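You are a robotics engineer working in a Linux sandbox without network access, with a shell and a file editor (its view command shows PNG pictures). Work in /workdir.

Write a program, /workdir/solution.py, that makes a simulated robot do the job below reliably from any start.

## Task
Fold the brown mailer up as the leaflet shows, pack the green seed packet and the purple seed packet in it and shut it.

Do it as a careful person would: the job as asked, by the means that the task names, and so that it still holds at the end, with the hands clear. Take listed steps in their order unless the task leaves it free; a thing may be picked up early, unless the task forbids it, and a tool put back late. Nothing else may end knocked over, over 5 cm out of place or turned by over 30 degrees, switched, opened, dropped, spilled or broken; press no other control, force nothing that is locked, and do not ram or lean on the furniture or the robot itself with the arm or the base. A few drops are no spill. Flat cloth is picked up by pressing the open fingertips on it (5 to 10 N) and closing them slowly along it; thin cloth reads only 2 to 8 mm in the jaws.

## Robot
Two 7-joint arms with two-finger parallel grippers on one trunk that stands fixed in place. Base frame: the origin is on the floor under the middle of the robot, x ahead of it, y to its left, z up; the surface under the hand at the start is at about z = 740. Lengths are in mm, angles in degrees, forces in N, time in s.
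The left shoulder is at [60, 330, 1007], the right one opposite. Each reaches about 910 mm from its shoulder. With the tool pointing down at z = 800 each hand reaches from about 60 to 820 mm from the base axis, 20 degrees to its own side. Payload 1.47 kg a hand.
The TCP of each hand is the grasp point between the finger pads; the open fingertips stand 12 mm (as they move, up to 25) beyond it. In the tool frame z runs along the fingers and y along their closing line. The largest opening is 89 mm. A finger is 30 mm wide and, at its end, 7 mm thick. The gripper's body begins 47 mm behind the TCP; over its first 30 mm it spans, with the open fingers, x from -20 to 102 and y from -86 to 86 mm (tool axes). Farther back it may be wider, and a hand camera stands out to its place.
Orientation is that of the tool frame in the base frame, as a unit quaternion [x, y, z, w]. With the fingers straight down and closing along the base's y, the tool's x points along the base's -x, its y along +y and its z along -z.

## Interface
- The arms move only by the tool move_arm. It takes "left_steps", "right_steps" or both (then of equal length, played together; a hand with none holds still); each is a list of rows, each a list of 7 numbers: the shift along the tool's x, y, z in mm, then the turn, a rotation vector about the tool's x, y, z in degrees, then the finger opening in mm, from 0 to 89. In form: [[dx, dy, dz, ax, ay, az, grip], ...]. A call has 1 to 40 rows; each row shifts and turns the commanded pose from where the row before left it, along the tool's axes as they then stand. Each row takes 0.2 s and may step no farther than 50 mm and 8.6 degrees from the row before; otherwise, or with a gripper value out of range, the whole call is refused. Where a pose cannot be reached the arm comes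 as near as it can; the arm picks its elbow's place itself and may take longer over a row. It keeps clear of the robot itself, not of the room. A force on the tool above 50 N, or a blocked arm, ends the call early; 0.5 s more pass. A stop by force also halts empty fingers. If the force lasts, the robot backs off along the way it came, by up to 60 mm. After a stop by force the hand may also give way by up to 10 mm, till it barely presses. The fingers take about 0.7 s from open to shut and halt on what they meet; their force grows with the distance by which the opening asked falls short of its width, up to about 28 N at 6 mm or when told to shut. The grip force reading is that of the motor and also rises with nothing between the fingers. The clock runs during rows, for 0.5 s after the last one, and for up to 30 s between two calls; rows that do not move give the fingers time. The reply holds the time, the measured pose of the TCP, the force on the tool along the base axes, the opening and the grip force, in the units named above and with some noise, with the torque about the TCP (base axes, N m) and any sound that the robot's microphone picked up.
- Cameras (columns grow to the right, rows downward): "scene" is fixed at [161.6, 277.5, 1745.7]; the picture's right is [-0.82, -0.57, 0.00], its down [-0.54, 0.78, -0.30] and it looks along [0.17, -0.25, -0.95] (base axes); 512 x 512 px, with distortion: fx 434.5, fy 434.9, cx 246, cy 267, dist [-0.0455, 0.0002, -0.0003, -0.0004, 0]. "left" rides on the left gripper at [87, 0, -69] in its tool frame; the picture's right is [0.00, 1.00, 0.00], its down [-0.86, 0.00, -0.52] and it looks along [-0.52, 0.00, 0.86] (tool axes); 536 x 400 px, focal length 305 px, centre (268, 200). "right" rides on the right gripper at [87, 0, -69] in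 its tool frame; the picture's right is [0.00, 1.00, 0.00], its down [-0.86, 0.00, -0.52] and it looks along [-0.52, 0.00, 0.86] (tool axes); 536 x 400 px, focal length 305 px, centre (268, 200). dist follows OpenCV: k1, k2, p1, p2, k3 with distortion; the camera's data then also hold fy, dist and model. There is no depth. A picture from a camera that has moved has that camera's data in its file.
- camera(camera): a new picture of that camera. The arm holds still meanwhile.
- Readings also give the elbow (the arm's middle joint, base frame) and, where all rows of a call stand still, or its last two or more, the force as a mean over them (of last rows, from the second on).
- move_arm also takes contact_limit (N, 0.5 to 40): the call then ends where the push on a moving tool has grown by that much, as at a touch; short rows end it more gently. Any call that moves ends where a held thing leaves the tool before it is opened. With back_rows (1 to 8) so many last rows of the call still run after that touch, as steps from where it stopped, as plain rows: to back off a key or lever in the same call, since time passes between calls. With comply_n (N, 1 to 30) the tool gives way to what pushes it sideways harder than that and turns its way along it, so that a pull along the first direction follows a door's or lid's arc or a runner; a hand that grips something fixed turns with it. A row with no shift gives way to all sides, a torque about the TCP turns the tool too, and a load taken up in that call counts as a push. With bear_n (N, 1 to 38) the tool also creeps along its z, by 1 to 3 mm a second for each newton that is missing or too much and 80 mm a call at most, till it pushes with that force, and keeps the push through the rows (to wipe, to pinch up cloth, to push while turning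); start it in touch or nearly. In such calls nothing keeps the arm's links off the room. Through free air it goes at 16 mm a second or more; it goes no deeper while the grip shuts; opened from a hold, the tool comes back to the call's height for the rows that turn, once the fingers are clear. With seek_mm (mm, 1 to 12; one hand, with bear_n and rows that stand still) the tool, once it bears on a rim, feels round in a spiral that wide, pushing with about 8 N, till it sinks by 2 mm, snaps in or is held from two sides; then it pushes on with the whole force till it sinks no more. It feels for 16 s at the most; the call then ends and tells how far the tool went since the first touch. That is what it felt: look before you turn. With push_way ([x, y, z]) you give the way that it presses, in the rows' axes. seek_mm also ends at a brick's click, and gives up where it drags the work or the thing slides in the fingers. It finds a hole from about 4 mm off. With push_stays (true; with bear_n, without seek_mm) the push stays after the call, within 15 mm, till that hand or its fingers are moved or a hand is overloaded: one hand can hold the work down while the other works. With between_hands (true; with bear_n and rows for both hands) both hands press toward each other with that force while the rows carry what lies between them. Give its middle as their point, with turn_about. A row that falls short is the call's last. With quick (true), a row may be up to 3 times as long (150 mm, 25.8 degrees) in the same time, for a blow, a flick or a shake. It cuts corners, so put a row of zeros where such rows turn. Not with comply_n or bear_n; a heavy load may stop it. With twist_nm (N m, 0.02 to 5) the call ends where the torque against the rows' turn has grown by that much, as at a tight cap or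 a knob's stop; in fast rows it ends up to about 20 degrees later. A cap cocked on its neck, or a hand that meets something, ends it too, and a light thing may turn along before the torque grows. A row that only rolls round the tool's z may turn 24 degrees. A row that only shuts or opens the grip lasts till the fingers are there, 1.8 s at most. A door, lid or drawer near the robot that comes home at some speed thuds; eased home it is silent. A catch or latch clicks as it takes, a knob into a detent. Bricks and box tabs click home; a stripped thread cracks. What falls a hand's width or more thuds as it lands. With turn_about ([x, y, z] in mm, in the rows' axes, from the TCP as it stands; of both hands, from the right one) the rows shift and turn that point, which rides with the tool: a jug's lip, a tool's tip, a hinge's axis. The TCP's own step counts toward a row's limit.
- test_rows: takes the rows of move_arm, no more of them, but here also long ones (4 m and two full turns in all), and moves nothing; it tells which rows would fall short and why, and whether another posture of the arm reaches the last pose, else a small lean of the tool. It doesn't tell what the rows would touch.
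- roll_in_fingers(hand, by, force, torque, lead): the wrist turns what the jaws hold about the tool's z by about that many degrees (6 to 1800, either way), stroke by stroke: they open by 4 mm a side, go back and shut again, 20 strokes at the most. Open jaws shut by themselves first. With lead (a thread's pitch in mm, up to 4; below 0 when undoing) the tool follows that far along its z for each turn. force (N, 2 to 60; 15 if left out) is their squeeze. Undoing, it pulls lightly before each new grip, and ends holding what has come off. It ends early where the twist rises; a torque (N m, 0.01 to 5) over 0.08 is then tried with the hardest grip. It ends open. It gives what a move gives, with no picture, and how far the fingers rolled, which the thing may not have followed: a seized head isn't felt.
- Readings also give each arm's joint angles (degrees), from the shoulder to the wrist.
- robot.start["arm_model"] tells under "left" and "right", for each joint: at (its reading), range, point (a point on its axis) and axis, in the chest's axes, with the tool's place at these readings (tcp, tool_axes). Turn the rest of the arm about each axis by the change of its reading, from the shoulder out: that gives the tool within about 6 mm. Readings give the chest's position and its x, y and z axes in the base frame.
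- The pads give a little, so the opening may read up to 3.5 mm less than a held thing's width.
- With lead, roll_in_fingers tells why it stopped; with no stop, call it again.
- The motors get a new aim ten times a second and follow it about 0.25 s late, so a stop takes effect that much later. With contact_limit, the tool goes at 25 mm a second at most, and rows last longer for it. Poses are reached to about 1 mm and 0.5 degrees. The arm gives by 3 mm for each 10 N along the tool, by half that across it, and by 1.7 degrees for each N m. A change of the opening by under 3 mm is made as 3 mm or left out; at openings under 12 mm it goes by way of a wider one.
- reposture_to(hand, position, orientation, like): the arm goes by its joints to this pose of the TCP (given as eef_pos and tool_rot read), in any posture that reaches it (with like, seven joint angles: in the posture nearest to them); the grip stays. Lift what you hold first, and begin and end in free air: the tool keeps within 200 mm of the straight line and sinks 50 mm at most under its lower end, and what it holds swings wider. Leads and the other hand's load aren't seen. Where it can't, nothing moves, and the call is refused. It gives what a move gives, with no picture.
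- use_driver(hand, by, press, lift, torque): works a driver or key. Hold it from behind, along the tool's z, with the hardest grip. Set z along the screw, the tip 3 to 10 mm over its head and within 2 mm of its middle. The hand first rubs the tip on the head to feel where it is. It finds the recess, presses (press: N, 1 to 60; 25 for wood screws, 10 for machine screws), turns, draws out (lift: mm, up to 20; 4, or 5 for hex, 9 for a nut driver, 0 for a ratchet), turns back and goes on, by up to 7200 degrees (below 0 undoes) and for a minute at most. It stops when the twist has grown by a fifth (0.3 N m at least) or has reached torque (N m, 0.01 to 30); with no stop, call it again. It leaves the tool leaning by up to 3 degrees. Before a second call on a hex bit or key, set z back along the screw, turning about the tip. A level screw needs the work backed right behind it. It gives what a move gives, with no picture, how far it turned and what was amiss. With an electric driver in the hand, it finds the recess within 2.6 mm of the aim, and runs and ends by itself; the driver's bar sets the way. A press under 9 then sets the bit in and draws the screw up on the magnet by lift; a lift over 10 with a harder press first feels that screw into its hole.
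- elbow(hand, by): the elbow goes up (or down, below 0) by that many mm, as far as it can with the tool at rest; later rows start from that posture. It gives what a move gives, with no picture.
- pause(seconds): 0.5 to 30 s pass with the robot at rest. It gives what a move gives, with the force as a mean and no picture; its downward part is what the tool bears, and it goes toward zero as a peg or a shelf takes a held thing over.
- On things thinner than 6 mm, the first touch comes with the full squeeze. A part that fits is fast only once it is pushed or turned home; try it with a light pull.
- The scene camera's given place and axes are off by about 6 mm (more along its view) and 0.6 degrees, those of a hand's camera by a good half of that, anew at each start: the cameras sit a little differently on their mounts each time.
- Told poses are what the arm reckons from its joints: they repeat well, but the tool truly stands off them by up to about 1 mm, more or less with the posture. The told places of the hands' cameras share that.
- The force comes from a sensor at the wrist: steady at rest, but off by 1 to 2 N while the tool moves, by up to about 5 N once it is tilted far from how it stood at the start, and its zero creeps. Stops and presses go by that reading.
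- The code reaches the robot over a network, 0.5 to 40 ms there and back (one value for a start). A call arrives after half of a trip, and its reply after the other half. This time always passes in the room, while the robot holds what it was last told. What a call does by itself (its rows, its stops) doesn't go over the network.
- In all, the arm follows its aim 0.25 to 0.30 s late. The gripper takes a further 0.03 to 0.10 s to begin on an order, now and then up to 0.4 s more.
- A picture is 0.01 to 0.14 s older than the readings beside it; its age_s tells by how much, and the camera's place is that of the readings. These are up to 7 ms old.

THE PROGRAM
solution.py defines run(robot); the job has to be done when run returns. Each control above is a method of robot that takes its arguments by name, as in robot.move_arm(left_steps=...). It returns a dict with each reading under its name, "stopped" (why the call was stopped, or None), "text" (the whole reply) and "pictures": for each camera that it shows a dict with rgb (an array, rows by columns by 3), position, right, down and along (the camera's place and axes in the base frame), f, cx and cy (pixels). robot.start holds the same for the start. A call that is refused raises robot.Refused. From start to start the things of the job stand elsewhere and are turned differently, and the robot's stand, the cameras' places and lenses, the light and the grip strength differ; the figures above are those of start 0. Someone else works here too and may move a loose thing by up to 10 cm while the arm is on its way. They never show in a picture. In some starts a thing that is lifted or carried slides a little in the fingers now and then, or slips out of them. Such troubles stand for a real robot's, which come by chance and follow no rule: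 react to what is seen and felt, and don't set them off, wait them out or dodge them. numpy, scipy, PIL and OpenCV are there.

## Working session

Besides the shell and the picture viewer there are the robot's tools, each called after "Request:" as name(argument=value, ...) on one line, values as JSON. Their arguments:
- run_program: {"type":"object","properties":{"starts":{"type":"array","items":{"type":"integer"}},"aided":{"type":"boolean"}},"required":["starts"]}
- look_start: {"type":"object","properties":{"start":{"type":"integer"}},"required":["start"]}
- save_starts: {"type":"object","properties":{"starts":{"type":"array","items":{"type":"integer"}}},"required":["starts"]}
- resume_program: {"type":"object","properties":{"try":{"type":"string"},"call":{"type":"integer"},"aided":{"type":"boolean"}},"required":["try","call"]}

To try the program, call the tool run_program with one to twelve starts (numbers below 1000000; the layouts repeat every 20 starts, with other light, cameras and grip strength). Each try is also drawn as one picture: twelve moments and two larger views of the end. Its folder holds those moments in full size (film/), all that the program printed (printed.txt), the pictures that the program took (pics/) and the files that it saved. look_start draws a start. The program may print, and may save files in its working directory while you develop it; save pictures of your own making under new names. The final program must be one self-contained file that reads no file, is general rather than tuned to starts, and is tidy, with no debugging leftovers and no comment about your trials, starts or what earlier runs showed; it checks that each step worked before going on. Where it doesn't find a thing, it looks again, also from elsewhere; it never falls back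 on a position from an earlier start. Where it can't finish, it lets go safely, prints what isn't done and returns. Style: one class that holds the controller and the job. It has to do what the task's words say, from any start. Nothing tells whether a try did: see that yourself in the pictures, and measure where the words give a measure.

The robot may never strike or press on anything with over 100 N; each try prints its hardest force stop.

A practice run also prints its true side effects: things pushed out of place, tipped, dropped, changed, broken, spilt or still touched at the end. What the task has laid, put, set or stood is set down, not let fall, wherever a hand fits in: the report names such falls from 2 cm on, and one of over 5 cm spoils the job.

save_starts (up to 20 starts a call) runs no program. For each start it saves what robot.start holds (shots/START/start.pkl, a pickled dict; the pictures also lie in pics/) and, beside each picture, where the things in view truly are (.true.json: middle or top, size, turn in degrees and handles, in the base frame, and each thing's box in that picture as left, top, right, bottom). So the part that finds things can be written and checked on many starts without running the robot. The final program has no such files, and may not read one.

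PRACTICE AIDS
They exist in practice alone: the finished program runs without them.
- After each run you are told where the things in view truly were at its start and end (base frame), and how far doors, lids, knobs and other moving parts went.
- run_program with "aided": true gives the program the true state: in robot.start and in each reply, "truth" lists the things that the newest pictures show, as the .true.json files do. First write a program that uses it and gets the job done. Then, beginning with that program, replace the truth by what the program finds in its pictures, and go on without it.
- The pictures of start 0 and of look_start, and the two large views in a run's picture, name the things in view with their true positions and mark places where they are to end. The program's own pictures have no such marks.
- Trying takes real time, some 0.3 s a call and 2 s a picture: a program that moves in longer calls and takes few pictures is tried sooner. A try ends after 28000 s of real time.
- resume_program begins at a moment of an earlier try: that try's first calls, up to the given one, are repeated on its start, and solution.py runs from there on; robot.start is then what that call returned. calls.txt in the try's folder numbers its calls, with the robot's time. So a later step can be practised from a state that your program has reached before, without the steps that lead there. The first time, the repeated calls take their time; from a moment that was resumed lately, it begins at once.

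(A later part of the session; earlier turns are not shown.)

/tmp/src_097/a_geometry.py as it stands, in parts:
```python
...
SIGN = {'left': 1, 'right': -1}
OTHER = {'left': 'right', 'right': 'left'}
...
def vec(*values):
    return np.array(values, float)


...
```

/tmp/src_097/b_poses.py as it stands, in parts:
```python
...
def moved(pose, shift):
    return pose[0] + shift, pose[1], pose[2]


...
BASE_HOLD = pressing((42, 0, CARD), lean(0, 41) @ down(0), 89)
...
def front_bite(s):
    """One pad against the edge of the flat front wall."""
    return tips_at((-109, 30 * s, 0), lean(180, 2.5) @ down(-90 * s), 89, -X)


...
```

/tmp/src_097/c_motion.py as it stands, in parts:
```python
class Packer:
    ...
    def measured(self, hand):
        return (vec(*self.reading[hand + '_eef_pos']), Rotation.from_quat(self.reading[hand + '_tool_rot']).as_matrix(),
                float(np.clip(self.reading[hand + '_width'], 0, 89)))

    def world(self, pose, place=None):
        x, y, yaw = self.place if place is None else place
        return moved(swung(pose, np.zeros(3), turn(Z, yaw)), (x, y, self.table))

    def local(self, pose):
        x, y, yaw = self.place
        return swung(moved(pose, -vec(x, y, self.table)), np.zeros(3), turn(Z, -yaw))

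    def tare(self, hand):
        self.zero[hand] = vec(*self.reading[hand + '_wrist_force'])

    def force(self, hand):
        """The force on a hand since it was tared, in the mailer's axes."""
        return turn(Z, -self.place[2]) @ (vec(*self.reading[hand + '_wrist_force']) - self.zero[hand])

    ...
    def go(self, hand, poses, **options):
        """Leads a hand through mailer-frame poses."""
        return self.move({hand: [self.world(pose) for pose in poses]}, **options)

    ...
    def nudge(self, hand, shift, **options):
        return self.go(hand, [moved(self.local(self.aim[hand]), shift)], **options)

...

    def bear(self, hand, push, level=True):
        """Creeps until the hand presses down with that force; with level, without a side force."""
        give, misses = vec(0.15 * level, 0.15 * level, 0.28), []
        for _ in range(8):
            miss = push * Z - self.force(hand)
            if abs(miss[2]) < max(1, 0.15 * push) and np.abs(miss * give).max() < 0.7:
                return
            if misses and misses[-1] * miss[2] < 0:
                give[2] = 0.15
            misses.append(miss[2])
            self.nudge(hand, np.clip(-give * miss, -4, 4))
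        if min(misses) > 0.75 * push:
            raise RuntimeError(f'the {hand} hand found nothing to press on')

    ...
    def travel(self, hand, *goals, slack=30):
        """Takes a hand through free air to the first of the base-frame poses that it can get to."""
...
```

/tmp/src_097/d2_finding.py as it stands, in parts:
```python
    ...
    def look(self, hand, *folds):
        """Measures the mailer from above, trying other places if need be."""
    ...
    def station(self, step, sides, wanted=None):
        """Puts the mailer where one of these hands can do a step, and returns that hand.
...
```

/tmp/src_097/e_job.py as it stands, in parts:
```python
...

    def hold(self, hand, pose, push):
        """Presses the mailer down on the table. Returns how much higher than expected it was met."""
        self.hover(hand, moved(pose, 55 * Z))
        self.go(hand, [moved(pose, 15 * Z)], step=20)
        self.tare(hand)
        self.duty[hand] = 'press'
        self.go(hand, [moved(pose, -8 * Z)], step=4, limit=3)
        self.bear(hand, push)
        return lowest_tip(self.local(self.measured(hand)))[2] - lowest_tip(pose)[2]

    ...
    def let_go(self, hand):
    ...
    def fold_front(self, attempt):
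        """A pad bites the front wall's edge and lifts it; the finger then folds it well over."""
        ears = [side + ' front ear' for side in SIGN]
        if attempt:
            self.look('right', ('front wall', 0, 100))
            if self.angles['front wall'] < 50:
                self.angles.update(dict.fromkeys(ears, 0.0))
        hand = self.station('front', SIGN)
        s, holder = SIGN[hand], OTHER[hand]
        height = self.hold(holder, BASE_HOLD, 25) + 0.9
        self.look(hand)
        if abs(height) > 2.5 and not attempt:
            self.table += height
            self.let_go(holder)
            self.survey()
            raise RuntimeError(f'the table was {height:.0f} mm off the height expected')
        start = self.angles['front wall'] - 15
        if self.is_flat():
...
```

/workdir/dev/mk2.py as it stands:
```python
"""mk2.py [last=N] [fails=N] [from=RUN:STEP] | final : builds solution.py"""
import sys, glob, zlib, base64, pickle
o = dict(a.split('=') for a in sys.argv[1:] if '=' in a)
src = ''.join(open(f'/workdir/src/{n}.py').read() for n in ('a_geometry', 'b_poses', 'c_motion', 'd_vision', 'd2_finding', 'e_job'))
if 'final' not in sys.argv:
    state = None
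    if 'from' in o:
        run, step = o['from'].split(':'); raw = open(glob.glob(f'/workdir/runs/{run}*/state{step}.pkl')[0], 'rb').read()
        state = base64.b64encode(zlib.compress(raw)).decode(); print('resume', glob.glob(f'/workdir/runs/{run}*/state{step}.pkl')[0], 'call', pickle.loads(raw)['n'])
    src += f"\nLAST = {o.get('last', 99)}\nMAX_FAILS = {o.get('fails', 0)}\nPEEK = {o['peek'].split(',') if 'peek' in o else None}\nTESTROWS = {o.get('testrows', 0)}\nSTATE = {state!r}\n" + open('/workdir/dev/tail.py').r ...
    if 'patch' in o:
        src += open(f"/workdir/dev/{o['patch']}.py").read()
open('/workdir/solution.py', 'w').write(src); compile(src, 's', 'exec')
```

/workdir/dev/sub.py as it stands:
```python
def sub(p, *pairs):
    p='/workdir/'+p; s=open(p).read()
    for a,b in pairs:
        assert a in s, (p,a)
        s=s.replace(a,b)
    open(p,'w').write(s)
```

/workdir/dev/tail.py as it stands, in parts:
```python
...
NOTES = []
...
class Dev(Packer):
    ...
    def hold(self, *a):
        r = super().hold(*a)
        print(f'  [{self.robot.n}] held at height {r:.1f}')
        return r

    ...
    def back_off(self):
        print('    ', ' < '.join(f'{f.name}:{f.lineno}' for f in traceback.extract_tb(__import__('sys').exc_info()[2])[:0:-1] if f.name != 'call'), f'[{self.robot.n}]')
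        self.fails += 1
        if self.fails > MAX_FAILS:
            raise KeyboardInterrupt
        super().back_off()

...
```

Request:
run_program(starts=[570,742,635], aided=true)

```text
start 570: the program ran to its end; ended at 1139 s after 696 calls; force stops 0; side effects: none; picture: runs/098_start570/film.png
truly, at the start (base frame, mm): brown mailer middle [436.0, 16.0, 741.0], turned -103.0 degrees; seed packet middle [452.0, -254.0, 749.0], turned 145.0 degrees; brown mailer inside top [440.0, 15.0, 743.0], turned -103.0 degrees; seed packet middle [622.0, -222.0, 749.0], turned 75.0 degrees; brown mailer left outer wall middle [461.0, 122.0, 741.0], turned to -0.0 degrees (shut 90.0, open 0.0); brown mailer left wall top middle [468.0, 155.0, 741.0], turned to -0.0 degrees (shut 90.0, open 0.0); brown mailer left front ear middle [382.0, 128.0, 741.0], turned to -0.0 degrees (shut 90.0, open 0.0); brown mailer left back ear middle [534.0, 92.0, 741.0], turned to 0.0 degrees (shut 90.0, open 0.0); brown mailer left inner wall middle [476.0, 188.0, 741.0], turned to -0.0 degrees (shut 90.0, open 0.0); brown mailer front wall middle [359.0, 34.0, 741.0], turned to 0.0 degrees (shut 90.0, open 0.0); brown mailer back wall middle [513.0, -2.0, 741.0], turned to -0.0 degrees (shut 90.0, open 0.0); divider middle [495.0, 311.0, 789.0], turned 0.0 degrees; brown mailer left lid wing middle [609.0, 67.0, 741.0], turned to 0.0 degrees (shut 90.0, open 0.0); brown mailer lid middle [589.0, -20.0, 741.0], turned to -0.0 degrees (shut 90.0, open 0.0); brown mailer right outer wall middle [411.0, -90.0, 741.0], turned to -0.0 degrees (shut 90.0, open 0.0); brown mailer right front ear middle [338.0, -60.0, 741.0], turned to -0.0 degrees (shut 90.0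, open 0.0)
truly, at the end (base frame, mm): brown mailer middle [539.0, -52.0, 741.0], turned -90.0 degrees; seed packet middle [539.0, -54.0, 752.0], turned -90.0 degrees; brown mailer inside top [543.0, -53.0, 743.0], turned -90.0 degrees; seed packet middle [542.0, -55.0, 770.0], turned 89.0 degrees; corner post middle [415.0, 526.0, 801.0], turned -180.0 degrees; bearing keeper middle [357.0, -556.0, 758.0], turned 0.0 degrees; short slat middle [495.0, 413.0, 770.0], turned 0.0 degrees; short slat middle [495.0, 447.0, 770.0], turned 0.0 degrees; divider middle [495.0, 311.0, 789.0], turned 0.0 degrees; short slat middle [495.0, 379.0, 770.0], turned 0.0 degrees; bearing keeper middle [409.0, -556.0, 758.0], turned 0.0 degrees; short brush middle [520.0, -441.0, 769.0], turned -90.0 degrees; drive brush middle [536.0, -373.0, 769.0], turned -90.0 degrees; short slat holder middle [495.0, 379.0, 750.0], turned -90.0 degrees; roller rest middle [520.0, -406.0, 747.0], turned -90.0 degrees; post holder middle [387.0, 607.0, 749.0], turned -90.0 degrees
truly, parts that move: brown mailer left outer wall turns from 90 (shut) to 0 (open) degrees: -0 at the start, -0 to 90.5 on the way, 89.6 at the end; brown mailer left wall top turns from 90 (shut) to 0 (open) degrees: -0 at the start, -0 to 99.6 on the way, 92.9 at the end; brown mailer left front ear turns from 90 (shut) to 0 (open) degrees: -0 at the start, -29.3 to 163.2 on the way, 89.4 at the end; brown mailer left back ear turns from 90 (shut) to 0 (open) degrees: 0 at the start, -25.7 to 157.1 on the way, 89.4 at the end; brown mailer left inner wall turns from 90 (shut) to 0 (open) degrees: -0 at the start, -0.1 to 110.2 on the way, 86.4 at the end; brown mailer front wall turns from 90 (shut) to 0 (open)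 degrees: 0 at the start, 0 to 147.3 on the way, 89.3 at the end; brown mailer back wall turns from 90 (shut) to 0 (open) degrees: -0 at the start, -0 to 147.1 on the way, 91.1 at the end; brown mailer left lid wing turns from 90 (shut) to 0 (open) degrees: 0 at the start, 0 to 162 on the way, 94.4 at the end
belief shifted before fold the front wall up
belief shifted before fold the back wall up
belief shifted before pack the purple packet
pack the purple packet: the right hand finds no free way
belief shifted before fold the first wing
  [588] r FAILS q=0.00 at [507.6 -84.8  29.6] err [-40.4 -79.8 -20.4] 
ALL DONE t=1139 cpu=53

start 742: the program ran to its end; ended at 1240 s after 753 calls; force stops 0; side effects: none; picture: runs/098_start742/film.png
truly, at the start (base frame, mm): brown mailer middle [457.0, 101.0, 741.0], turned -64.0 degrees; seed packet middle [386.0, -119.0, 749.0], turned -129.0 degrees; brown mailer inside top [460.0, 102.0, 743.0], turned -64.0 degrees; seed packet middle [605.0, -161.0, 749.0], turned 127.0 degrees; drive brush middle [536.0, -273.0, 769.0], turned -90.0 degrees; short brush middle [520.0, -341.0, 769.0], turned -90.0 degrees; roller rest middle [520.0, -306.0, 747.0], turned -90.0 degrees; brown mailer right inner wall middle [533.0, -58.0, 741.0], turned to -0.0 degrees (shut 90.0, open 0.0); brown mailer right wall top middle [518.0, -28.0, 741.0], turned to -0.0 degrees (shut 90.0, open 0.0); brown mailer right front ear middle [428.0, -20.0, 741.0], turned to -0.0 degrees (shut 90.0, open 0.0); brown mailer left outer wall middle [409.0, 199.0, 741.0], turned to -0.0 degrees (shut 90.0, open 0.0); brown mailer left wall top middle [395.0, 229.0, 741.0], turned to -0.0 degrees (shut 90.0, open 0.0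); brown mailer left back ear middle [485.0, 221.0, 741.0], turned to 0.0 degrees (shut 90.0, open 0.0); brown mailer right outer wall middle [504.0, 2.0, 741.0], turned to -0.0 degrees (shut 90.0, open 0.0); brown mailer left front ear middle [345.0, 154.0, 741.0], turned to -0.0 degrees (shut 90.0, open 0.0); brown mailer left inner wall middle [380.0, 259.0, 741.0], turned to -0.0 degrees (shut 90.0, open 0.0)
truly, at the end (base frame, mm): brown mailer middle [498.0, -34.0, 741.0], turned -90.0 degrees; bearing keeper middle [357.0, -456.0, 758.0], turned 0.0 degrees; bearing keeper middle [409.0, -456.0, 758.0], turned 0.0 degrees; divider middle [495.0, 411.0, 789.0], turned 0.0 degrees; splash guard middle [416.0, -590.0, 790.0], turned -90.0 degrees; short slat middle [495.0, 445.0, 770.0], turned 0.0 degrees; short slat middle [495.0, 479.0, 770.0], turned 0.0 degrees; short slat middle [495.0, 513.0, 770.0], turned 0.0 degrees; fittings board middle [385.0, -568.0, 752.0], turned -90.0 degrees; short brush middle [520.0, -341.0, 769.0], turned -90.0 degrees; short slat middle [495.0, 547.0, 770.0], turned 0.0 degrees; short slat holder middle [495.0, 479.0, 750.0], turned -90.0 degrees; brusher frame middle [557.0, -493.0, 791.0], turned -90.0 degrees; drive brush middle [536.0, -273.0, 769.0], turned -90.0 degrees; roller rest middle [520.0, -306.0, 747.0], turned -90.0 degrees; brown mailer right wall top middle [498.0, -109.0, 802.0], turned to 92.8 degrees (shut 90.0, open 0.0)
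truly, parts that move: brown mailer right inner wall turns from 90 (shut) to 0 (open) degrees: -0 at the start, -0 to 110.2 on the way, 86.5 at the end; brown mailer right wall top turns from 90 (shut) to 0 (open) degrees: -0 at the start, -0.7 to 99.7 on the way, 92.8 at the end; brown mailer right front ear turns from 90 (shut) to 0 (open) degrees: -0 at the start, -47.7 to 163.1 on the way, 89.6 at the end; brown mailer left outer wall turns from 90 (shut) to 0 (open) degrees: -0 at the start, -0 to 90.5 on the way, 89.5 at the end; brown mailer left wall top turns from 90 (shut) to 0 (open) degrees: -0 at the start, -0 to 99.3 on the way, 91.9 at the end; brown mailer left back ear turns from 90 (shut) to 0 (open) degrees: 0 at the start, -27 to 162.2 on the way, 89.4 at the end; brown mailer right outer wall turns from 90 (shut) to 0 (open) degrees: -0 at the start, -1.5 to 90.5 on the way, 89.6 at the end; brown mailer left front ear turns from 90 (shut) to 0 (open) degrees: -0 at the start, -47.7 to 161.6 on the way, 89.4 at the end
belief shifted before fold the front wall up
belief shifted before fold the back wall up
belief shifted before pack the purple packet
pack the purple packet: the right hand finds no free way
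belief shifted before fold the first wing
ALL DONE t=1240 cpu=55

start 635: the program ran to its end; ended at 1346 s after 846 calls; force stops 0; side effects: none; picture: runs/098_start635/film.png
truly, at the start (base frame, mm): brown mailer middle [470.0, 44.0, 741.0], turned -29.0 degrees; seed packet middle [634.0, -220.0, 749.0], turned 38.0 degrees; brown mailer inside top [472.0, 48.0, 743.0], turned -29.0 degrees; seed packet middle [344.0, -164.0, 749.0], turned 121.0 degrees; splash guard middle [366.0, -690.0, 790.0], turned -90.0 degrees; brown mailer left back ear middle [424.0, 159.0, 741.0], turned to 0.0 degrees (shut 90.0, open 0.0); brown mailer back wall middle [509.0, 114.0, 741.0], turned to -0.0 degrees (shut 90.0, open 0.0); brown mailer left outer wall middle [375.0, 97.0, 741.0], turned to -0.0 degrees (shut 90.0, open 0.0); bearing keeper middle [307.0, -556.0, 758.0], turned 0.0 degrees; bearing keeper middle [359.0, -556.0, 758.0], turned 0.0 degrees; brown mailer left wall top middle [345.0, 114.0, 741.0], turned to -0.0 degrees (shut 90.0, open 0.0); fittings board middle [335.0, -668.0, 752.0], turned -90.0 degrees; brown mailer left lid wing middle [469.0, 225.0, 741.0], turned to 0.0 degrees (shut 90.0, open 0.0); brown mailer lid middle [547.0, 182.0, 741.0], turned to -0.0 degrees (shut 90.0, open 0.0); brown mailer left front ear middle [348.0, 23.0, 741.0], turned to -0.0 degrees (shut 90.0, open 0.0); brown mailer front wall middle [431.0, -25.0, 741.0], turned to 0.0 degrees (shut 90.0, open 0.0)
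truly, at the end (base frame, mm): brown mailer middle [538.0, -96.0, 741.0], turned -100.0 degrees; seed packet middle [540.0, -94.0, 752.0], turned -100.0 degrees; brown mailer inside top [542.0, -96.0, 743.0], turned -100.0 degrees; seed packet middle [539.0, -94.0, 770.0], turned -100.0 degrees; short slat middle [445.0, 413.0, 770.0], turned 0.0 degrees; divider middle [445.0, 311.0, 789.0], turned 0.0 degrees; short slat middle [445.0, 447.0, 770.0], turned 0.0 degrees; short slat middle [445.0, 379.0, 770.0], turned 0.0 degrees; short slat middle [445.0, 345.0, 770.0], turned 0.0 degrees; short brush middle [470.0, -441.0, 769.0], turned -90.0 degrees; drive brush middle [486.0, -373.0, 769.0], turned -90.0 degrees; bearing keeper middle [307.0, -556.0, 758.0], turned 0.0 degrees; bearing keeper middle [359.0, -556.0, 758.0], turned 0.0 degrees; short slat holder middle [445.0, 379.0, 750.0], turned -90.0 degrees; roller rest middle [470.0, -406.0, 747.0], turned -90.0 degrees; splash guard middle [366.0, -690.0, 790.0], turned -90.0 degrees
truly, parts that move: brown mailer left back ear turns from 90 (shut) to 0 (open) degrees: 0 at the start, -25.6 to 157.6 on the way, 89.8 at the end; brown mailer back wall turns from 90 (shut) to 0 (open) degrees: -0 at the start, -0 to 147.1 on the way, 91.1 at the end; brown mailer left outer wall turns from 90 (shut) to 0 (open) degrees: -0 at the start, -0 to 90.5 on the way, 89.6 at the end; brown mailer left wall top turns from 90 (shut) to 0 (open) degrees: -0 at the start, -0 to 99.7 on the way, 92.9 at the end; brown mailer left lid wing turns from 90 (shut) to 0 (open) degrees: 0 at the start, 0 to 161.4 on the way, 94.1 at the end; brown mailer lid turns from 90 (shut) to 0 (open) degrees: -0 at the start, -86.3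 to 91.5 on the way, 91.5 at the end; brown mailer left front ear turns from 90 (shut) to 0 (open) degrees: -0 at the start, -54.6 to 163.1 on the way, 89.9 at the end; brown mailer front wall turns from 90 (shut) to 0 (open) degrees: 0 at the start, 0 to 153.6 on the way, 89.3 at the end
belief shifted before fold the front wall up
fold the front wall up: the right hand finds no free way
belief shifted before fold the back wall up
belief shifted before pack the purple packet
belief shifted before fold the first wing
ALL DONE t=1346 cpu=56
```

```bash
cd /workdir && python dev/mk2.py final && cmp solution.py /tmp/sol_097.py && echo restored
```

```text
restored
```

```bash
cd /workdir && sed -n 90,200p dev/tail.py | cut -c1-200 | grep -n -A32 "def perform"; cat > dev/x11.py <<'EOF'


def fold_front(self, attempt):
    hand = self.station('front', SIGN)
    s, holder = SIGN[hand], OTHER[hand]
    tally = {}
    for k in range(36):
        variant = ('plain', 'braced')[k % 2]
        try:
            if k % 6 == 0 and k:
                hand = self.station('front', SIGN)
                s, holder = SIGN[hand], OTHER[hand]
            self.hold(holder, BASE_HOLD, 25)
            if variant == 'braced':
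                for _ in range(4):
                    miss = vec(4, 0, 25) - self.force(holder)
                    if miss[0] < 1.5 and abs(miss[2]) < 3:
                        break
                    self.nudge(holder, np.clip(-vec(0.2, 0.1, 0.2) * miss, -3, 3))
            f0, p0 = self.force(holder), self.local(self.measured(holder))[0]
            self.look(hand)
            self.travel(hand, self.world(moved(front_bite(s), (-6, 0, 70))))
            pose = moved(front_bite(SIGN[hand]), -6 * X)
            self.go(hand, [moved(pose, 25 * Z), moved(pose, 5 * Z)], step=15)
            self.tare(hand)
            self.nudge(hand, -6 * Z, step=3)
            self.bear(hand, 2.5, level=False)
            self.nudge(hand, 6 * X, step=3)
            for n in range(10):
                push, _, weight = self.force(hand) * (-1, 1, 1)
                missing = 11 - (push - 0.5 * max(0, weight))
                if missing < 0.7:
                    break
                self.nudge(hand, (min(2, 0.6 * missing), 0, np.clip(0.2 * (weight - 2), -0.5, 0.5)))
            NOTES.append(f'  [x] {k} {variant} {holder} f0={f0} f1={self.force(holder)} slid={self.local(self.measured(holder))[0] - p0} n={n} push={push:.1f}')
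            self.nudge(hand, (-15, 0, 0), step=10)
            self.nudge(hand, (0, 0, 70))
            self.let_go(holder)
            tally.setdefault(variant, []).append(0)
        except self.troubles as trouble:
            NOTES.append(f'  [x] {k} {variant} {holder} TROUBLE {str(trouble)[:80]}')
            tally.setdefault(variant, []).append(int('50 N' in str(trouble)) or 9)
            self.back_off()
            with suppress(*self.troubles):
                self.look('right')
    builtins.print(holder, {v: ''.join(map(str, t)) for v, t in tally.items()})


Dev.fold_front = fold_front
_print = print


def print(*a):
    NOTES.append(' '.join(map(str, a)))
EOF
python dev/mk2.py last=1 patch=x11
```

```text
(no output)
```

Request:
run_program(starts=[800,822,528], aided=true)

```text
start 800: the program ran to its end; ended at 570 s after 478 calls; force stops 1, the hardest at 50 N; side effects: seed box is still touched; picture: runs/099_start800/film.png
truly, at the start (base frame, mm): brown mailer middle [304.0, 152.0, 741.0], turned -91.0 degrees; seed packet middle [263.0, -120.0, 749.0], turned 107.0 degrees; brown mailer inside top [308.0, 152.0, 743.0], turned -91.0 degrees; seed packet middle [455.0, -81.0, 749.0], turned -162.0 degrees; drive brush middle [436.0, -173.0, 769.0], turned -90.0 degrees; brown mailer left lid wing middle [463.0, 238.0, 741.0], turned to 0.0 degrees (shut 90.0, open 0.0); short brush middle [420.0, -241.0, 769.0], turned -90.0 degrees; brown mailer left back ear middle [384.0, 247.0, 741.0], turned to 0.0 degrees (shut 90.0, open 0.0); roller rest middle [420.0, -206.0, 747.0], turned -90.0 degrees; brown mailer lid middle [462.0, 149.0, 741.0], turned to -0.0 degrees (shut 90.0, open 0.0); brown mailer back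 wall middle [384.0, 151.0, 741.0], turned to -0.0 degrees (shut 90.0, open 0.0); brown mailer tuck flap middle [536.0, 148.0, 741.0], turned to -0.0 degrees (shut 90.0, open 0.0); brown mailer left outer wall middle [306.0, 261.0, 741.0], turned to -0.0 degrees (shut 90.0, open 0.0); brown mailer left wall top middle [307.0, 295.0, 741.0], turned to -0.0 degrees (shut 90.0, open 0.0); brown mailer left inner wall middle [307.0, 328.0, 741.0], turned to -0.0 degrees (shut 90.0, open 0.0); brown mailer right inner wall middle [301.0, -24.0, 741.0], turned to -0.0 degrees (shut 90.0, open 0.0)
truly, at the end (base frame, mm): brown mailer middle [330.0, 148.0, 741.0], turned -80.0 degrees; seed packet middle [263.0, -120.0, 749.0], turned 107.0 degrees; brown mailer inside top [334.0, 149.0, 743.0], turned -80.0 degrees; seed packet middle [455.0, -81.0, 749.0], turned -162.0 degrees; brown mailer front wall middle [252.0, 135.0, 742.0], turned to 1.1 degrees (shut 90.0, open 0.0); brown mailer back wall middle [408.0, 161.0, 742.0], turned to 0.0 degrees (shut 90.0, open 0.0); brown mailer right front ear middle [269.0, 40.0, 742.0], turned to 0.0 degrees (shut 90.0, open 0.0); brown mailer right back ear middle [422.0, 66.0, 742.0], turned to 0.3 degrees (shut 90.0, open 0.0); brown mailer right outer wall middle [348.0, 41.0, 742.0], turned to 0.2 degrees (shut 90.0, open 0.0); brown mailer left back ear middle [391.0, 256.0, 742.0], turned to 0.5 degrees (shut 90.0, open 0.0); brown mailer left outer wall middle [312.0, 256.0, 742.0], turned to 0.2 degrees (shut 90.0, open 0.0); brown mailer lid middle [485.0, 174.0, 742.0], turned to -0.0 degrees (shut 90.0, open 0.0); brown mailer left front ear middle [237.0, 230.0, 742.0], turned to 0.0 degrees (shut 90.0, open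 0.0); brown mailer right wall top middle [353.0, 7.0, 742.0], turned to 0.2 degrees (shut 90.0, open 0.0); brown mailer right lid wing middle [499.0, 86.0, 742.0], turned to 0.1 degrees (shut 90.0, open 0.0); brown mailer left wall top middle [306.0, 289.0, 742.0], turned to 0.1 degrees (shut 90.0, open 0.0)
truly, parts that move: brown mailer left lid wing turns from 90 (shut) to 0 (open) degrees: 0 at the start, 0 to 0.1 on the way, 0.1 at the end; brown mailer left back ear turns from 90 (shut) to 0 (open) degrees: 0 at the start, 0 to 0.5 on the way, 0.5 at the end; brown mailer lid turns from 90 (shut) to 0 (open) degrees: -0 at the start, -0.1 to -0 on the way, -0 at the end; brown mailer back wall turns from 90 (shut) to 0 (open) degrees: -0 at the start, -0 to 0.2 on the way, 0 at the end; brown mailer tuck flap turns from 90 (shut) to 0 (open) degrees: -0 at the start, -0 to -0 on the way, -0 at the end; brown mailer left outer wall turns from 90 (shut) to 0 (open) degrees: -0 at the start, -0 to 0.2 on the way, 0.2 at the end; brown mailer left wall top turns from 90 (shut) to 0 (open) degrees: -0 at the start, -0 to 0.3 on the way, 0.1 at the end; brown mailer left inner wall turns from 90 (shut) to 0 (open) degrees: -0 at the start, -0 to -0 on the way, -0 at the end

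start 822: the program ran to its end; ended at 639 s after 551 calls; force stops 1, the hardest at 50 N; side effects: seed box is still touched; picture: runs/099_start822/film.png
truly, at the start (base frame, mm): brown mailer middle [457.0, 101.0, 741.0], turned -64.0 degrees; seed packet middle [386.0, -119.0, 749.0], turned -129.0 degrees; brown mailer inside top [460.0, 102.0, 743.0], turned -64.0 degrees; seed packet middle [605.0, -161.0, 749.0], turned 127.0 degrees; drive brush middle [536.0, -273.0, 769.0], turned -90.0 degrees; short brush middle [520.0, -341.0, 769.0], turned -90.0 degrees; roller rest middle [520.0, -306.0, 747.0], turned -90.0 degrees; brown mailer right inner wall middle [533.0, -58.0, 741.0], turned to -0.0 degrees (shut 90.0, open 0.0); brown mailer left back ear middle [485.0, 221.0, 741.0], turned to 0.0 degrees (shut 90.0, open 0.0); brown mailer left outer wall middle [409.0, 199.0, 741.0], turned to -0.0 degrees (shut 90.0, open 0.0); brown mailer right wall top middle [518.0, -28.0, 741.0], turned to -0.0 degrees (shut 90.0, open 0.0); brown mailer left wall top middle [395.0, 229.0, 741.0], turned to -0.0 degrees (shut 90.0, open 0.0); brown mailer back wall middle [528.0, 135.0, 741.0], turned to -0.0 degrees (shut 90.0, open 0.0); brown mailer left inner wall middle [380.0, 259.0, 741.0], turned to -0.0 degrees (shut 90.0, open 0.0); brown mailer left front ear middle [345.0, 154.0, 741.0], turned to -0.0 degrees (shut 90.0, open 0.0); brown mailer left lid wing middle [560.0, 249.0, 741.0], turned to 0.0 degrees (shut 90.0, open 0.0)
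truly, at the end (base frame, mm): brown mailer middle [463.0, 133.0, 741.0], turned -77.0 degrees; seed packet middle [386.0, -119.0, 749.0], turned -129.0 degrees; brown mailer inside top [466.0, 134.0, 743.0], turned -77.0 degrees; seed packet middle [605.0, -161.0, 749.0], turned 127.0 degrees; brown mailer front wall middle [386.0, 115.0, 742.0], turned to 1.0 degrees (shut 90.0, open 0.0); brown mailer back wall middle [540.0, 151.0, 742.0], turned to 0.0 degrees (shut 90.0, open 0.0); brown mailer right front ear middle [409.0, 21.0, 742.0], turned to 0.0 degrees (shut 90.0, open 0.0); brown mailer right outer wall middle [487.0, 26.0, 742.0], turned to 0.1 degrees (shut 90.0, open 0.0); brown mailer right back ear middle [560.0, 57.0, 742.0], turned to 0.3 degrees (shut 90.0, open 0.0); brown mailer left back ear middle [517.0, 244.0, 742.0], turned to 0.8 degrees (shut 90.0, open 0.0); brown mailer left outer wall middle [438.0, 239.0, 742.0], turned to 0.2 degrees (shut 90.0, open 0.0); brown mailer lid middle [616.0, 168.0, 742.0], turned to -0.0 degrees (shut 90.0, open 0.0); brown mailer left front ear middle [365.0, 209.0, 742.0], turned to 0.0 degrees (shut 90.0, open 0.0); brown mailer right wall top middle [495.0, -7.0, 742.0], turned to 0.2 degrees (shut 90.0, open 0.0); brown mailer left lid wing middle [595.0, 255.0, 742.0], turned to 0.1 degrees (shut 90.0, open 0.0); brown mailer left wall top middle [430.0, 272.0, 742.0], turned to 0.1 degrees (shut 90.0, open 0.0)
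truly, parts that move: brown mailer right inner wall turns from 90 (shut) to 0 (open) degrees: -0 at the start, -0 to -0 on the way, -0 at the end; brown mailer left back ear turns from 90 (shut) to 0 (open) degrees: 0 at the start, 0 to 0.8 on the way, 0.8 at the end; brown mailer left outer wall turns from 90 (shut) to 0 (open) degrees: -0 at the start, -0 to 0.6 on the way, 0.2 at the end; brown mailer right wall top turns from 90 (shut) to 0 (open) degrees: -0 at the start, -0 to 0.3 on the way, 0.2 at the end; brown mailer left wall top turns from 90 (shut) to 0 (open) degrees: -0 at the start, -0 to 0.5 on the way, 0.1 at the end; brown mailer back wall turns from 90 (shut) to 0 (open) degrees: -0 at the start, -0 to 0.2 on the way, 0 at the end; brown mailer left inner wall turns from 90 (shut) to 0 (open) degrees: -0 at the start, -0.1 to -0 on the way, -0.1 at the end; brown mailer left front ear turns from 90 (shut) to 0 (open) degrees: -0 at the start, -0 to 0.1 on the way, 0 at the end

start 528: the program ran to its end; ended at 482 s after 439 calls; force stops 1, the hardest at 50 N; side effects: seed box is still touched; picture: runs/099_start528/film.png
truly, at the start (base frame, mm): brown mailer middle [431.0, 212.0, 741.0], turned -83.0 degrees; seed packet middle [424.0, -56.0, 749.0], turned -110.0 degrees; brown mailer inside top [435.0, 212.0, 743.0], turned -83.0 degrees; seed packet middle [561.0, -26.0, 749.0], turned -49.0 degrees; divider middle [445.0, 511.0, 789.0], turned 0.0 degrees; brown mailer left back ear middle [497.0, 317.0, 741.0], turned to 0.0 degrees (shut 90.0, open 0.0); brown mailer left wall top middle [414.0, 354.0, 741.0], turned to -0.0 degrees (shut 90.0, open 0.0); brown mailer left inner wall middle [410.0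, 386.0, 741.0], turned to -0.0 degrees (shut 90.0, open 0.0); drive brush middle [486.0, -173.0, 769.0], turned -90.0 degrees; brown mailer left outer wall middle [418.0, 320.0, 741.0], turned to -0.0 degrees (shut 90.0, open 0.0); brown mailer left lid wing middle [576.0, 319.0, 741.0], turned to 0.0 degrees (shut 90.0, open 0.0); short slat middle [445.0, 545.0, 770.0], turned 0.0 degrees; brown mailer back wall middle [510.0, 221.0, 741.0], turned to -0.0 degrees (shut 90.0, open 0.0); brown mailer right inner wall middle [452.0, 37.0, 741.0], turned to -0.0 degrees (shut 90.0, open 0.0); brown mailer left front ear middle [342.0, 298.0, 741.0], turned to -0.0 degrees (shut 90.0, open 0.0); short brush middle [470.0, -241.0, 769.0], turned -90.0 degrees
truly, at the end (base frame, mm): brown mailer middle [432.0, 216.0, 741.0], turned -82.0 degrees; seed packet middle [424.0, -56.0, 749.0], turned -110.0 degrees; brown mailer inside top [436.0, 217.0, 743.0], turned -82.0 degrees; seed packet middle [561.0, -26.0, 749.0], turned -49.0 degrees; brown mailer front wall middle [354.0, 206.0, 742.0], turned to 0.6 degrees (shut 90.0, open 0.0); brown mailer back wall middle [511.0, 227.0, 742.0], turned to 0.1 degrees (shut 90.0, open 0.0); brown mailer right front ear middle [368.0, 110.0, 742.0], turned to -0.0 degrees (shut 90.0, open 0.0); brown mailer right outer wall middle [447.0, 108.0, 742.0], turned to 0.2 degrees (shut 90.0, open 0.0); brown mailer right back ear middle [522.0, 132.0, 742.0], turned to 0.4 degrees (shut 90.0, open 0.0); brown mailer left back ear middle [496.0, 322.0, 742.0], turned to 0.6 degrees (shut 90.0, open 0.0); brown mailer left outer wall middle [417.0, 324.0, 742.0], turned to 0.2 degrees (shut 90.0, open 0.0); brown mailer left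 front ear middle [341.0, 301.0, 742.0], turned to 0.3 degrees (shut 90.0, open 0.0); brown mailer lid middle [588.0, 238.0, 742.0], turned to -0.1 degrees (shut 90.0, open 0.0); brown mailer right wall top middle [451.0, 75.0, 742.0], turned to -0.1 degrees (shut 90.0, open 0.0); brown mailer left wall top middle [412.0, 358.0, 742.0], turned to -0.1 degrees (shut 90.0, open 0.0); brown mailer right lid wing middle [600.0, 150.0, 742.0], turned to 0.1 degrees (shut 90.0, open 0.0)
truly, parts that move: brown mailer left back ear turns from 90 (shut) to 0 (open) degrees: 0 at the start, 0 to 0.6 on the way, 0.6 at the end; brown mailer left wall top turns from 90 (shut) to 0 (open) degrees: -0 at the start, -0.1 to -0 on the way, -0.1 at the end; brown mailer left inner wall turns from 90 (shut) to 0 (open) degrees: -0 at the start, -0 to -0 on the way, -0 at the end; brown mailer left outer wall turns from 90 (shut) to 0 (open) degrees: -0 at the start, -0 to 0.5 on the way, 0.2 at the end; brown mailer left lid wing turns from 90 (shut) to 0 (open) degrees: 0 at the start, 0 to 0.1 on the way, 0.1 at the end; brown mailer back wall turns from 90 (shut) to 0 (open) degrees: -0 at the start, -0 to 0.2 on the way, 0.1 at the end; brown mailer right inner wall turns from 90 (shut) to 0 (open) degrees: -0 at the start, -0 to -0 on the way, -0 at the end; brown mailer left front ear turns from 90 (shut) to 0 (open) degrees: -0 at the start, -0 to 0.3 on the way, 0.3 at the end
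```

```bash
cd /workdir && python dev/mk2.py final && cmp solution.py /tmp/sol_097.py && echo restored; for s in 800 822; do grep "\[x\]" runs/099_start$s/notes.txt | cut -c1-150 | head -20; done
```

```text
restored
  [x] 0 plain left f0=[-3.8  1.1 23.3] f1=[ 1.9  0.6 21.4] slid=[ 4.5  0.6 -0.2] n=9 push=11.9
  [x] 1 braced left f0=[ 2.   0.4 22.6] f1=[ 3.2  0.6 21.6] slid=[-1.7 -0.1  0. ] n=7 push=12.8
  [x] 2 plain left f0=[-3.7  2.2 25.9] f1=[ 0.8  1.2 23.3] slid=[ 3.7 -0.5  0. ] n=7 push=11.8
  [x] 3 braced left f0=[ 1.9  0.6 22.6] f1=[ 2.4  0.8 21.6] slid=[-1.   0.4  0. ] n=6 push=13.4
  [x] 4 plain left f0=[-3.2  2.4 25.1] f1=[ 0.2  1.6 23.8] slid=[ 4.1 -0.8  0.2] n=7 push=11.6
  [x] 5 braced left f0=[ 1.6  0.3 23.1] f1=[ 1.   1.9 23.1] slid=[-1.2  0.  -0.1] n=5 push=12.2
  [x] 6 plain left f0=[-4.5  2.3 24. ] f1=[ 2.7  1.5 19.9] slid=[ 5.6 -1.  -0.3] n=9 push=12.9
  [x] 7 braced left f0=[ 1.2  1.9 26.3] f1=[ 3.5  0.  22.4] slid=[-3.3  0.1  0. ] n=6 push=13.1
  [x] 8 plain left f0=[-3.7  3.1 23.8] f1=[ 1.1  1.4 20.8] slid=[ 4.9 -1.  -0.1] n=8 push=11.2
  [x] 9 braced left f0=[ 2.4  0.5 22.8] f1=[ 2.7  1.8 22.6] slid=[-2.3  0.3  0. ] n=5 push=12.5
  [x] 10 plain left TROUBLE stopped in row 1 (left hand): the force on the tool passed its limit at 50 N (th
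  [x] 0 plain left f0=[-4.4  2.8 24.6] f1=[ 2.3  0.4 20.6] slid=[ 3.9  1.2 -0.1] n=6 push=11.9
  [x] 1 braced left f0=[ 2.5 -0.5 22.5] f1=[ 2.5 -0.2 21.6] slid=[-2.  -0.2 -0.1] n=3 push=14.2
  [x] 2 plain left f0=[-3.7  2.2 23.9] f1=[ 2.   0.7 20.7] slid=[ 5.7 -0.4 -0.2] n=7 push=13.0
  [x] 3 braced left f0=[ 1.9  0.6 23.8] f1=[ 2.5  0.9 23. ] slid=[-2.3 -0.8 -0.1] n=4 push=14.4
  [x] 4 plain left f0=[-3.4  1.9 23.9] f1=[ 1.2  1.2 21.7] slid=[ 3.8 -0.   0.1] n=5 push=12.5
  [x] 5 braced left f0=[ 2.3  0.1 22.6] f1=[ 2.9  0.2 22.2] slid=[-1.9  0.   0. ] n=3 push=14.2
  [x] 6 plain left f0=[-3.9  2.7 24.4] f1=[ 2.3  0.7 21. ] slid=[ 4.1  0.7 -0.3] n=6 push=12.7
  [x] 7 braced left f0=[ 2.   0.5 24.6] f1=[ 2.9  0.3 23.8] slid=[ 1.6 -3.1  0. ] n=4 push=14.6
  [x] 8 plain left f0=[-3.2  1.5 22.8] f1=[ 2.3  0.3 20.1] slid=[ 4.5 -0.1 -0.4] n=7 push=12.3
  [x] 9 braced left f0=[ 2.   0.9 23.5] f1=[ 2.8  0.6 22.7] slid=[-1.4 -0.7 -0.1] n=4 push=15.1
  [x] 10 plain left f0=[-4.3  3.6 24.8] f1=[ 1.5  1.5 21.1] slid=[ 4.2 -0.2 -0.1] n=6 push=12.6
  [x] 11 braced left f0=[ 1.9  1.4 23.8] f1=[ 2.5  1.3 22.9] slid=[-1.1 -0.5 -0.1] n=4 push=14.0
  [x] 12 plain left TROUBLE stopped in row 1 (left hand): the force on the tool passed its limit at 50 N (th
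```

```bash
cd /workdir && grep "\[x\]" runs/099_start528/notes.txt | cut -c1-120 | tail -4; python - <<'EOF'
exec(open('/workdir/dev/sub.py').read())
sub('src/c_motion.py',
 ('''    def bear(self, hand, push, level=True):
        """Creeps until the hand presses down with that force; with level, without a side force."""
''', '''    def bear(self, hand, push, level=True, brace=0):
        """Creeps until the hand presses down with push N; with level, it only pulls brace N to the front besides."""
'''),
 ("miss = push * Z - self.force(hand)", "miss = vec(brace, 0, push) - self.force(hand)"))
sub('src/e_job.py',
 ("def hold(self, hand, pose, push):", "def hold(self, hand, pose, push, brace=0):"),
 ("        self.bear(hand, push)\n        return lowest", "        self.bear(hand, push, brace=brace)\n        return lowest"),
 ("self.hold(holder, BASE_HOLD, 25) + 0.9", "self.hold(holder, BASE_HOLD, 25, brace=6.5) + 0.9"))
s = open('dev/x11.py').read()
a, b = s.index("            self.hold(holder, BASE_HOLD, 25)"), s.index("            f0, p0")
s = s[:a] + "            height = self.hold(holder, BASE_HOLD, 25, brace=6.5) + 0.9\n" + s[b:]
s = s.replace("variant = ('plain', 'braced')[k % 2]", "variant = 'braced'").replace("range(36)", "range(24)").replace("push={push:.1f}", "push={push:.1f} h={height:.1f}")
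open('dev/x11.py', 'w').write(s)
EOF
grep -n "def hold\|def bear\|MAX_FAILS" dev/tail.py dev/dry*.py; python dev/mk2.py last=1 fails=99 patch=x11
```

```text
  [x] 7 braced left f0=[ 1.7  1.  24.4] f1=[ 2.2  0.9 23.7] slid=[-1.6 -1.  -0.1] n=5 push=13.0
  [x] 8 plain left f0=[-4.6  1.7 25.2] f1=[ 1.1  1.2 21.4] slid=[-0.7 -3.1 -0.5] n=8 push=12.5
  [x] 9 braced left f0=[ 0.5  1.3 24.3] f1=[ 1.4  1.  23.5] slid=[-1.1 -0.8  0. ] n=6 push=12.4
  [x] 10 plain left TROUBLE stopped in row 1 (left hand): the force on the tool passed its limit at 50 N (th
dev/tail.py:153:    def hold(self, *a):
dev/tail.py:182:        if self.fails > MAX_FAILS:
dev/dry3.py:37:    def bear(s,*a,**k): pass
dev/dry3.py:38:    def hold(s,*a): super().hold(*a); return -0.9
```

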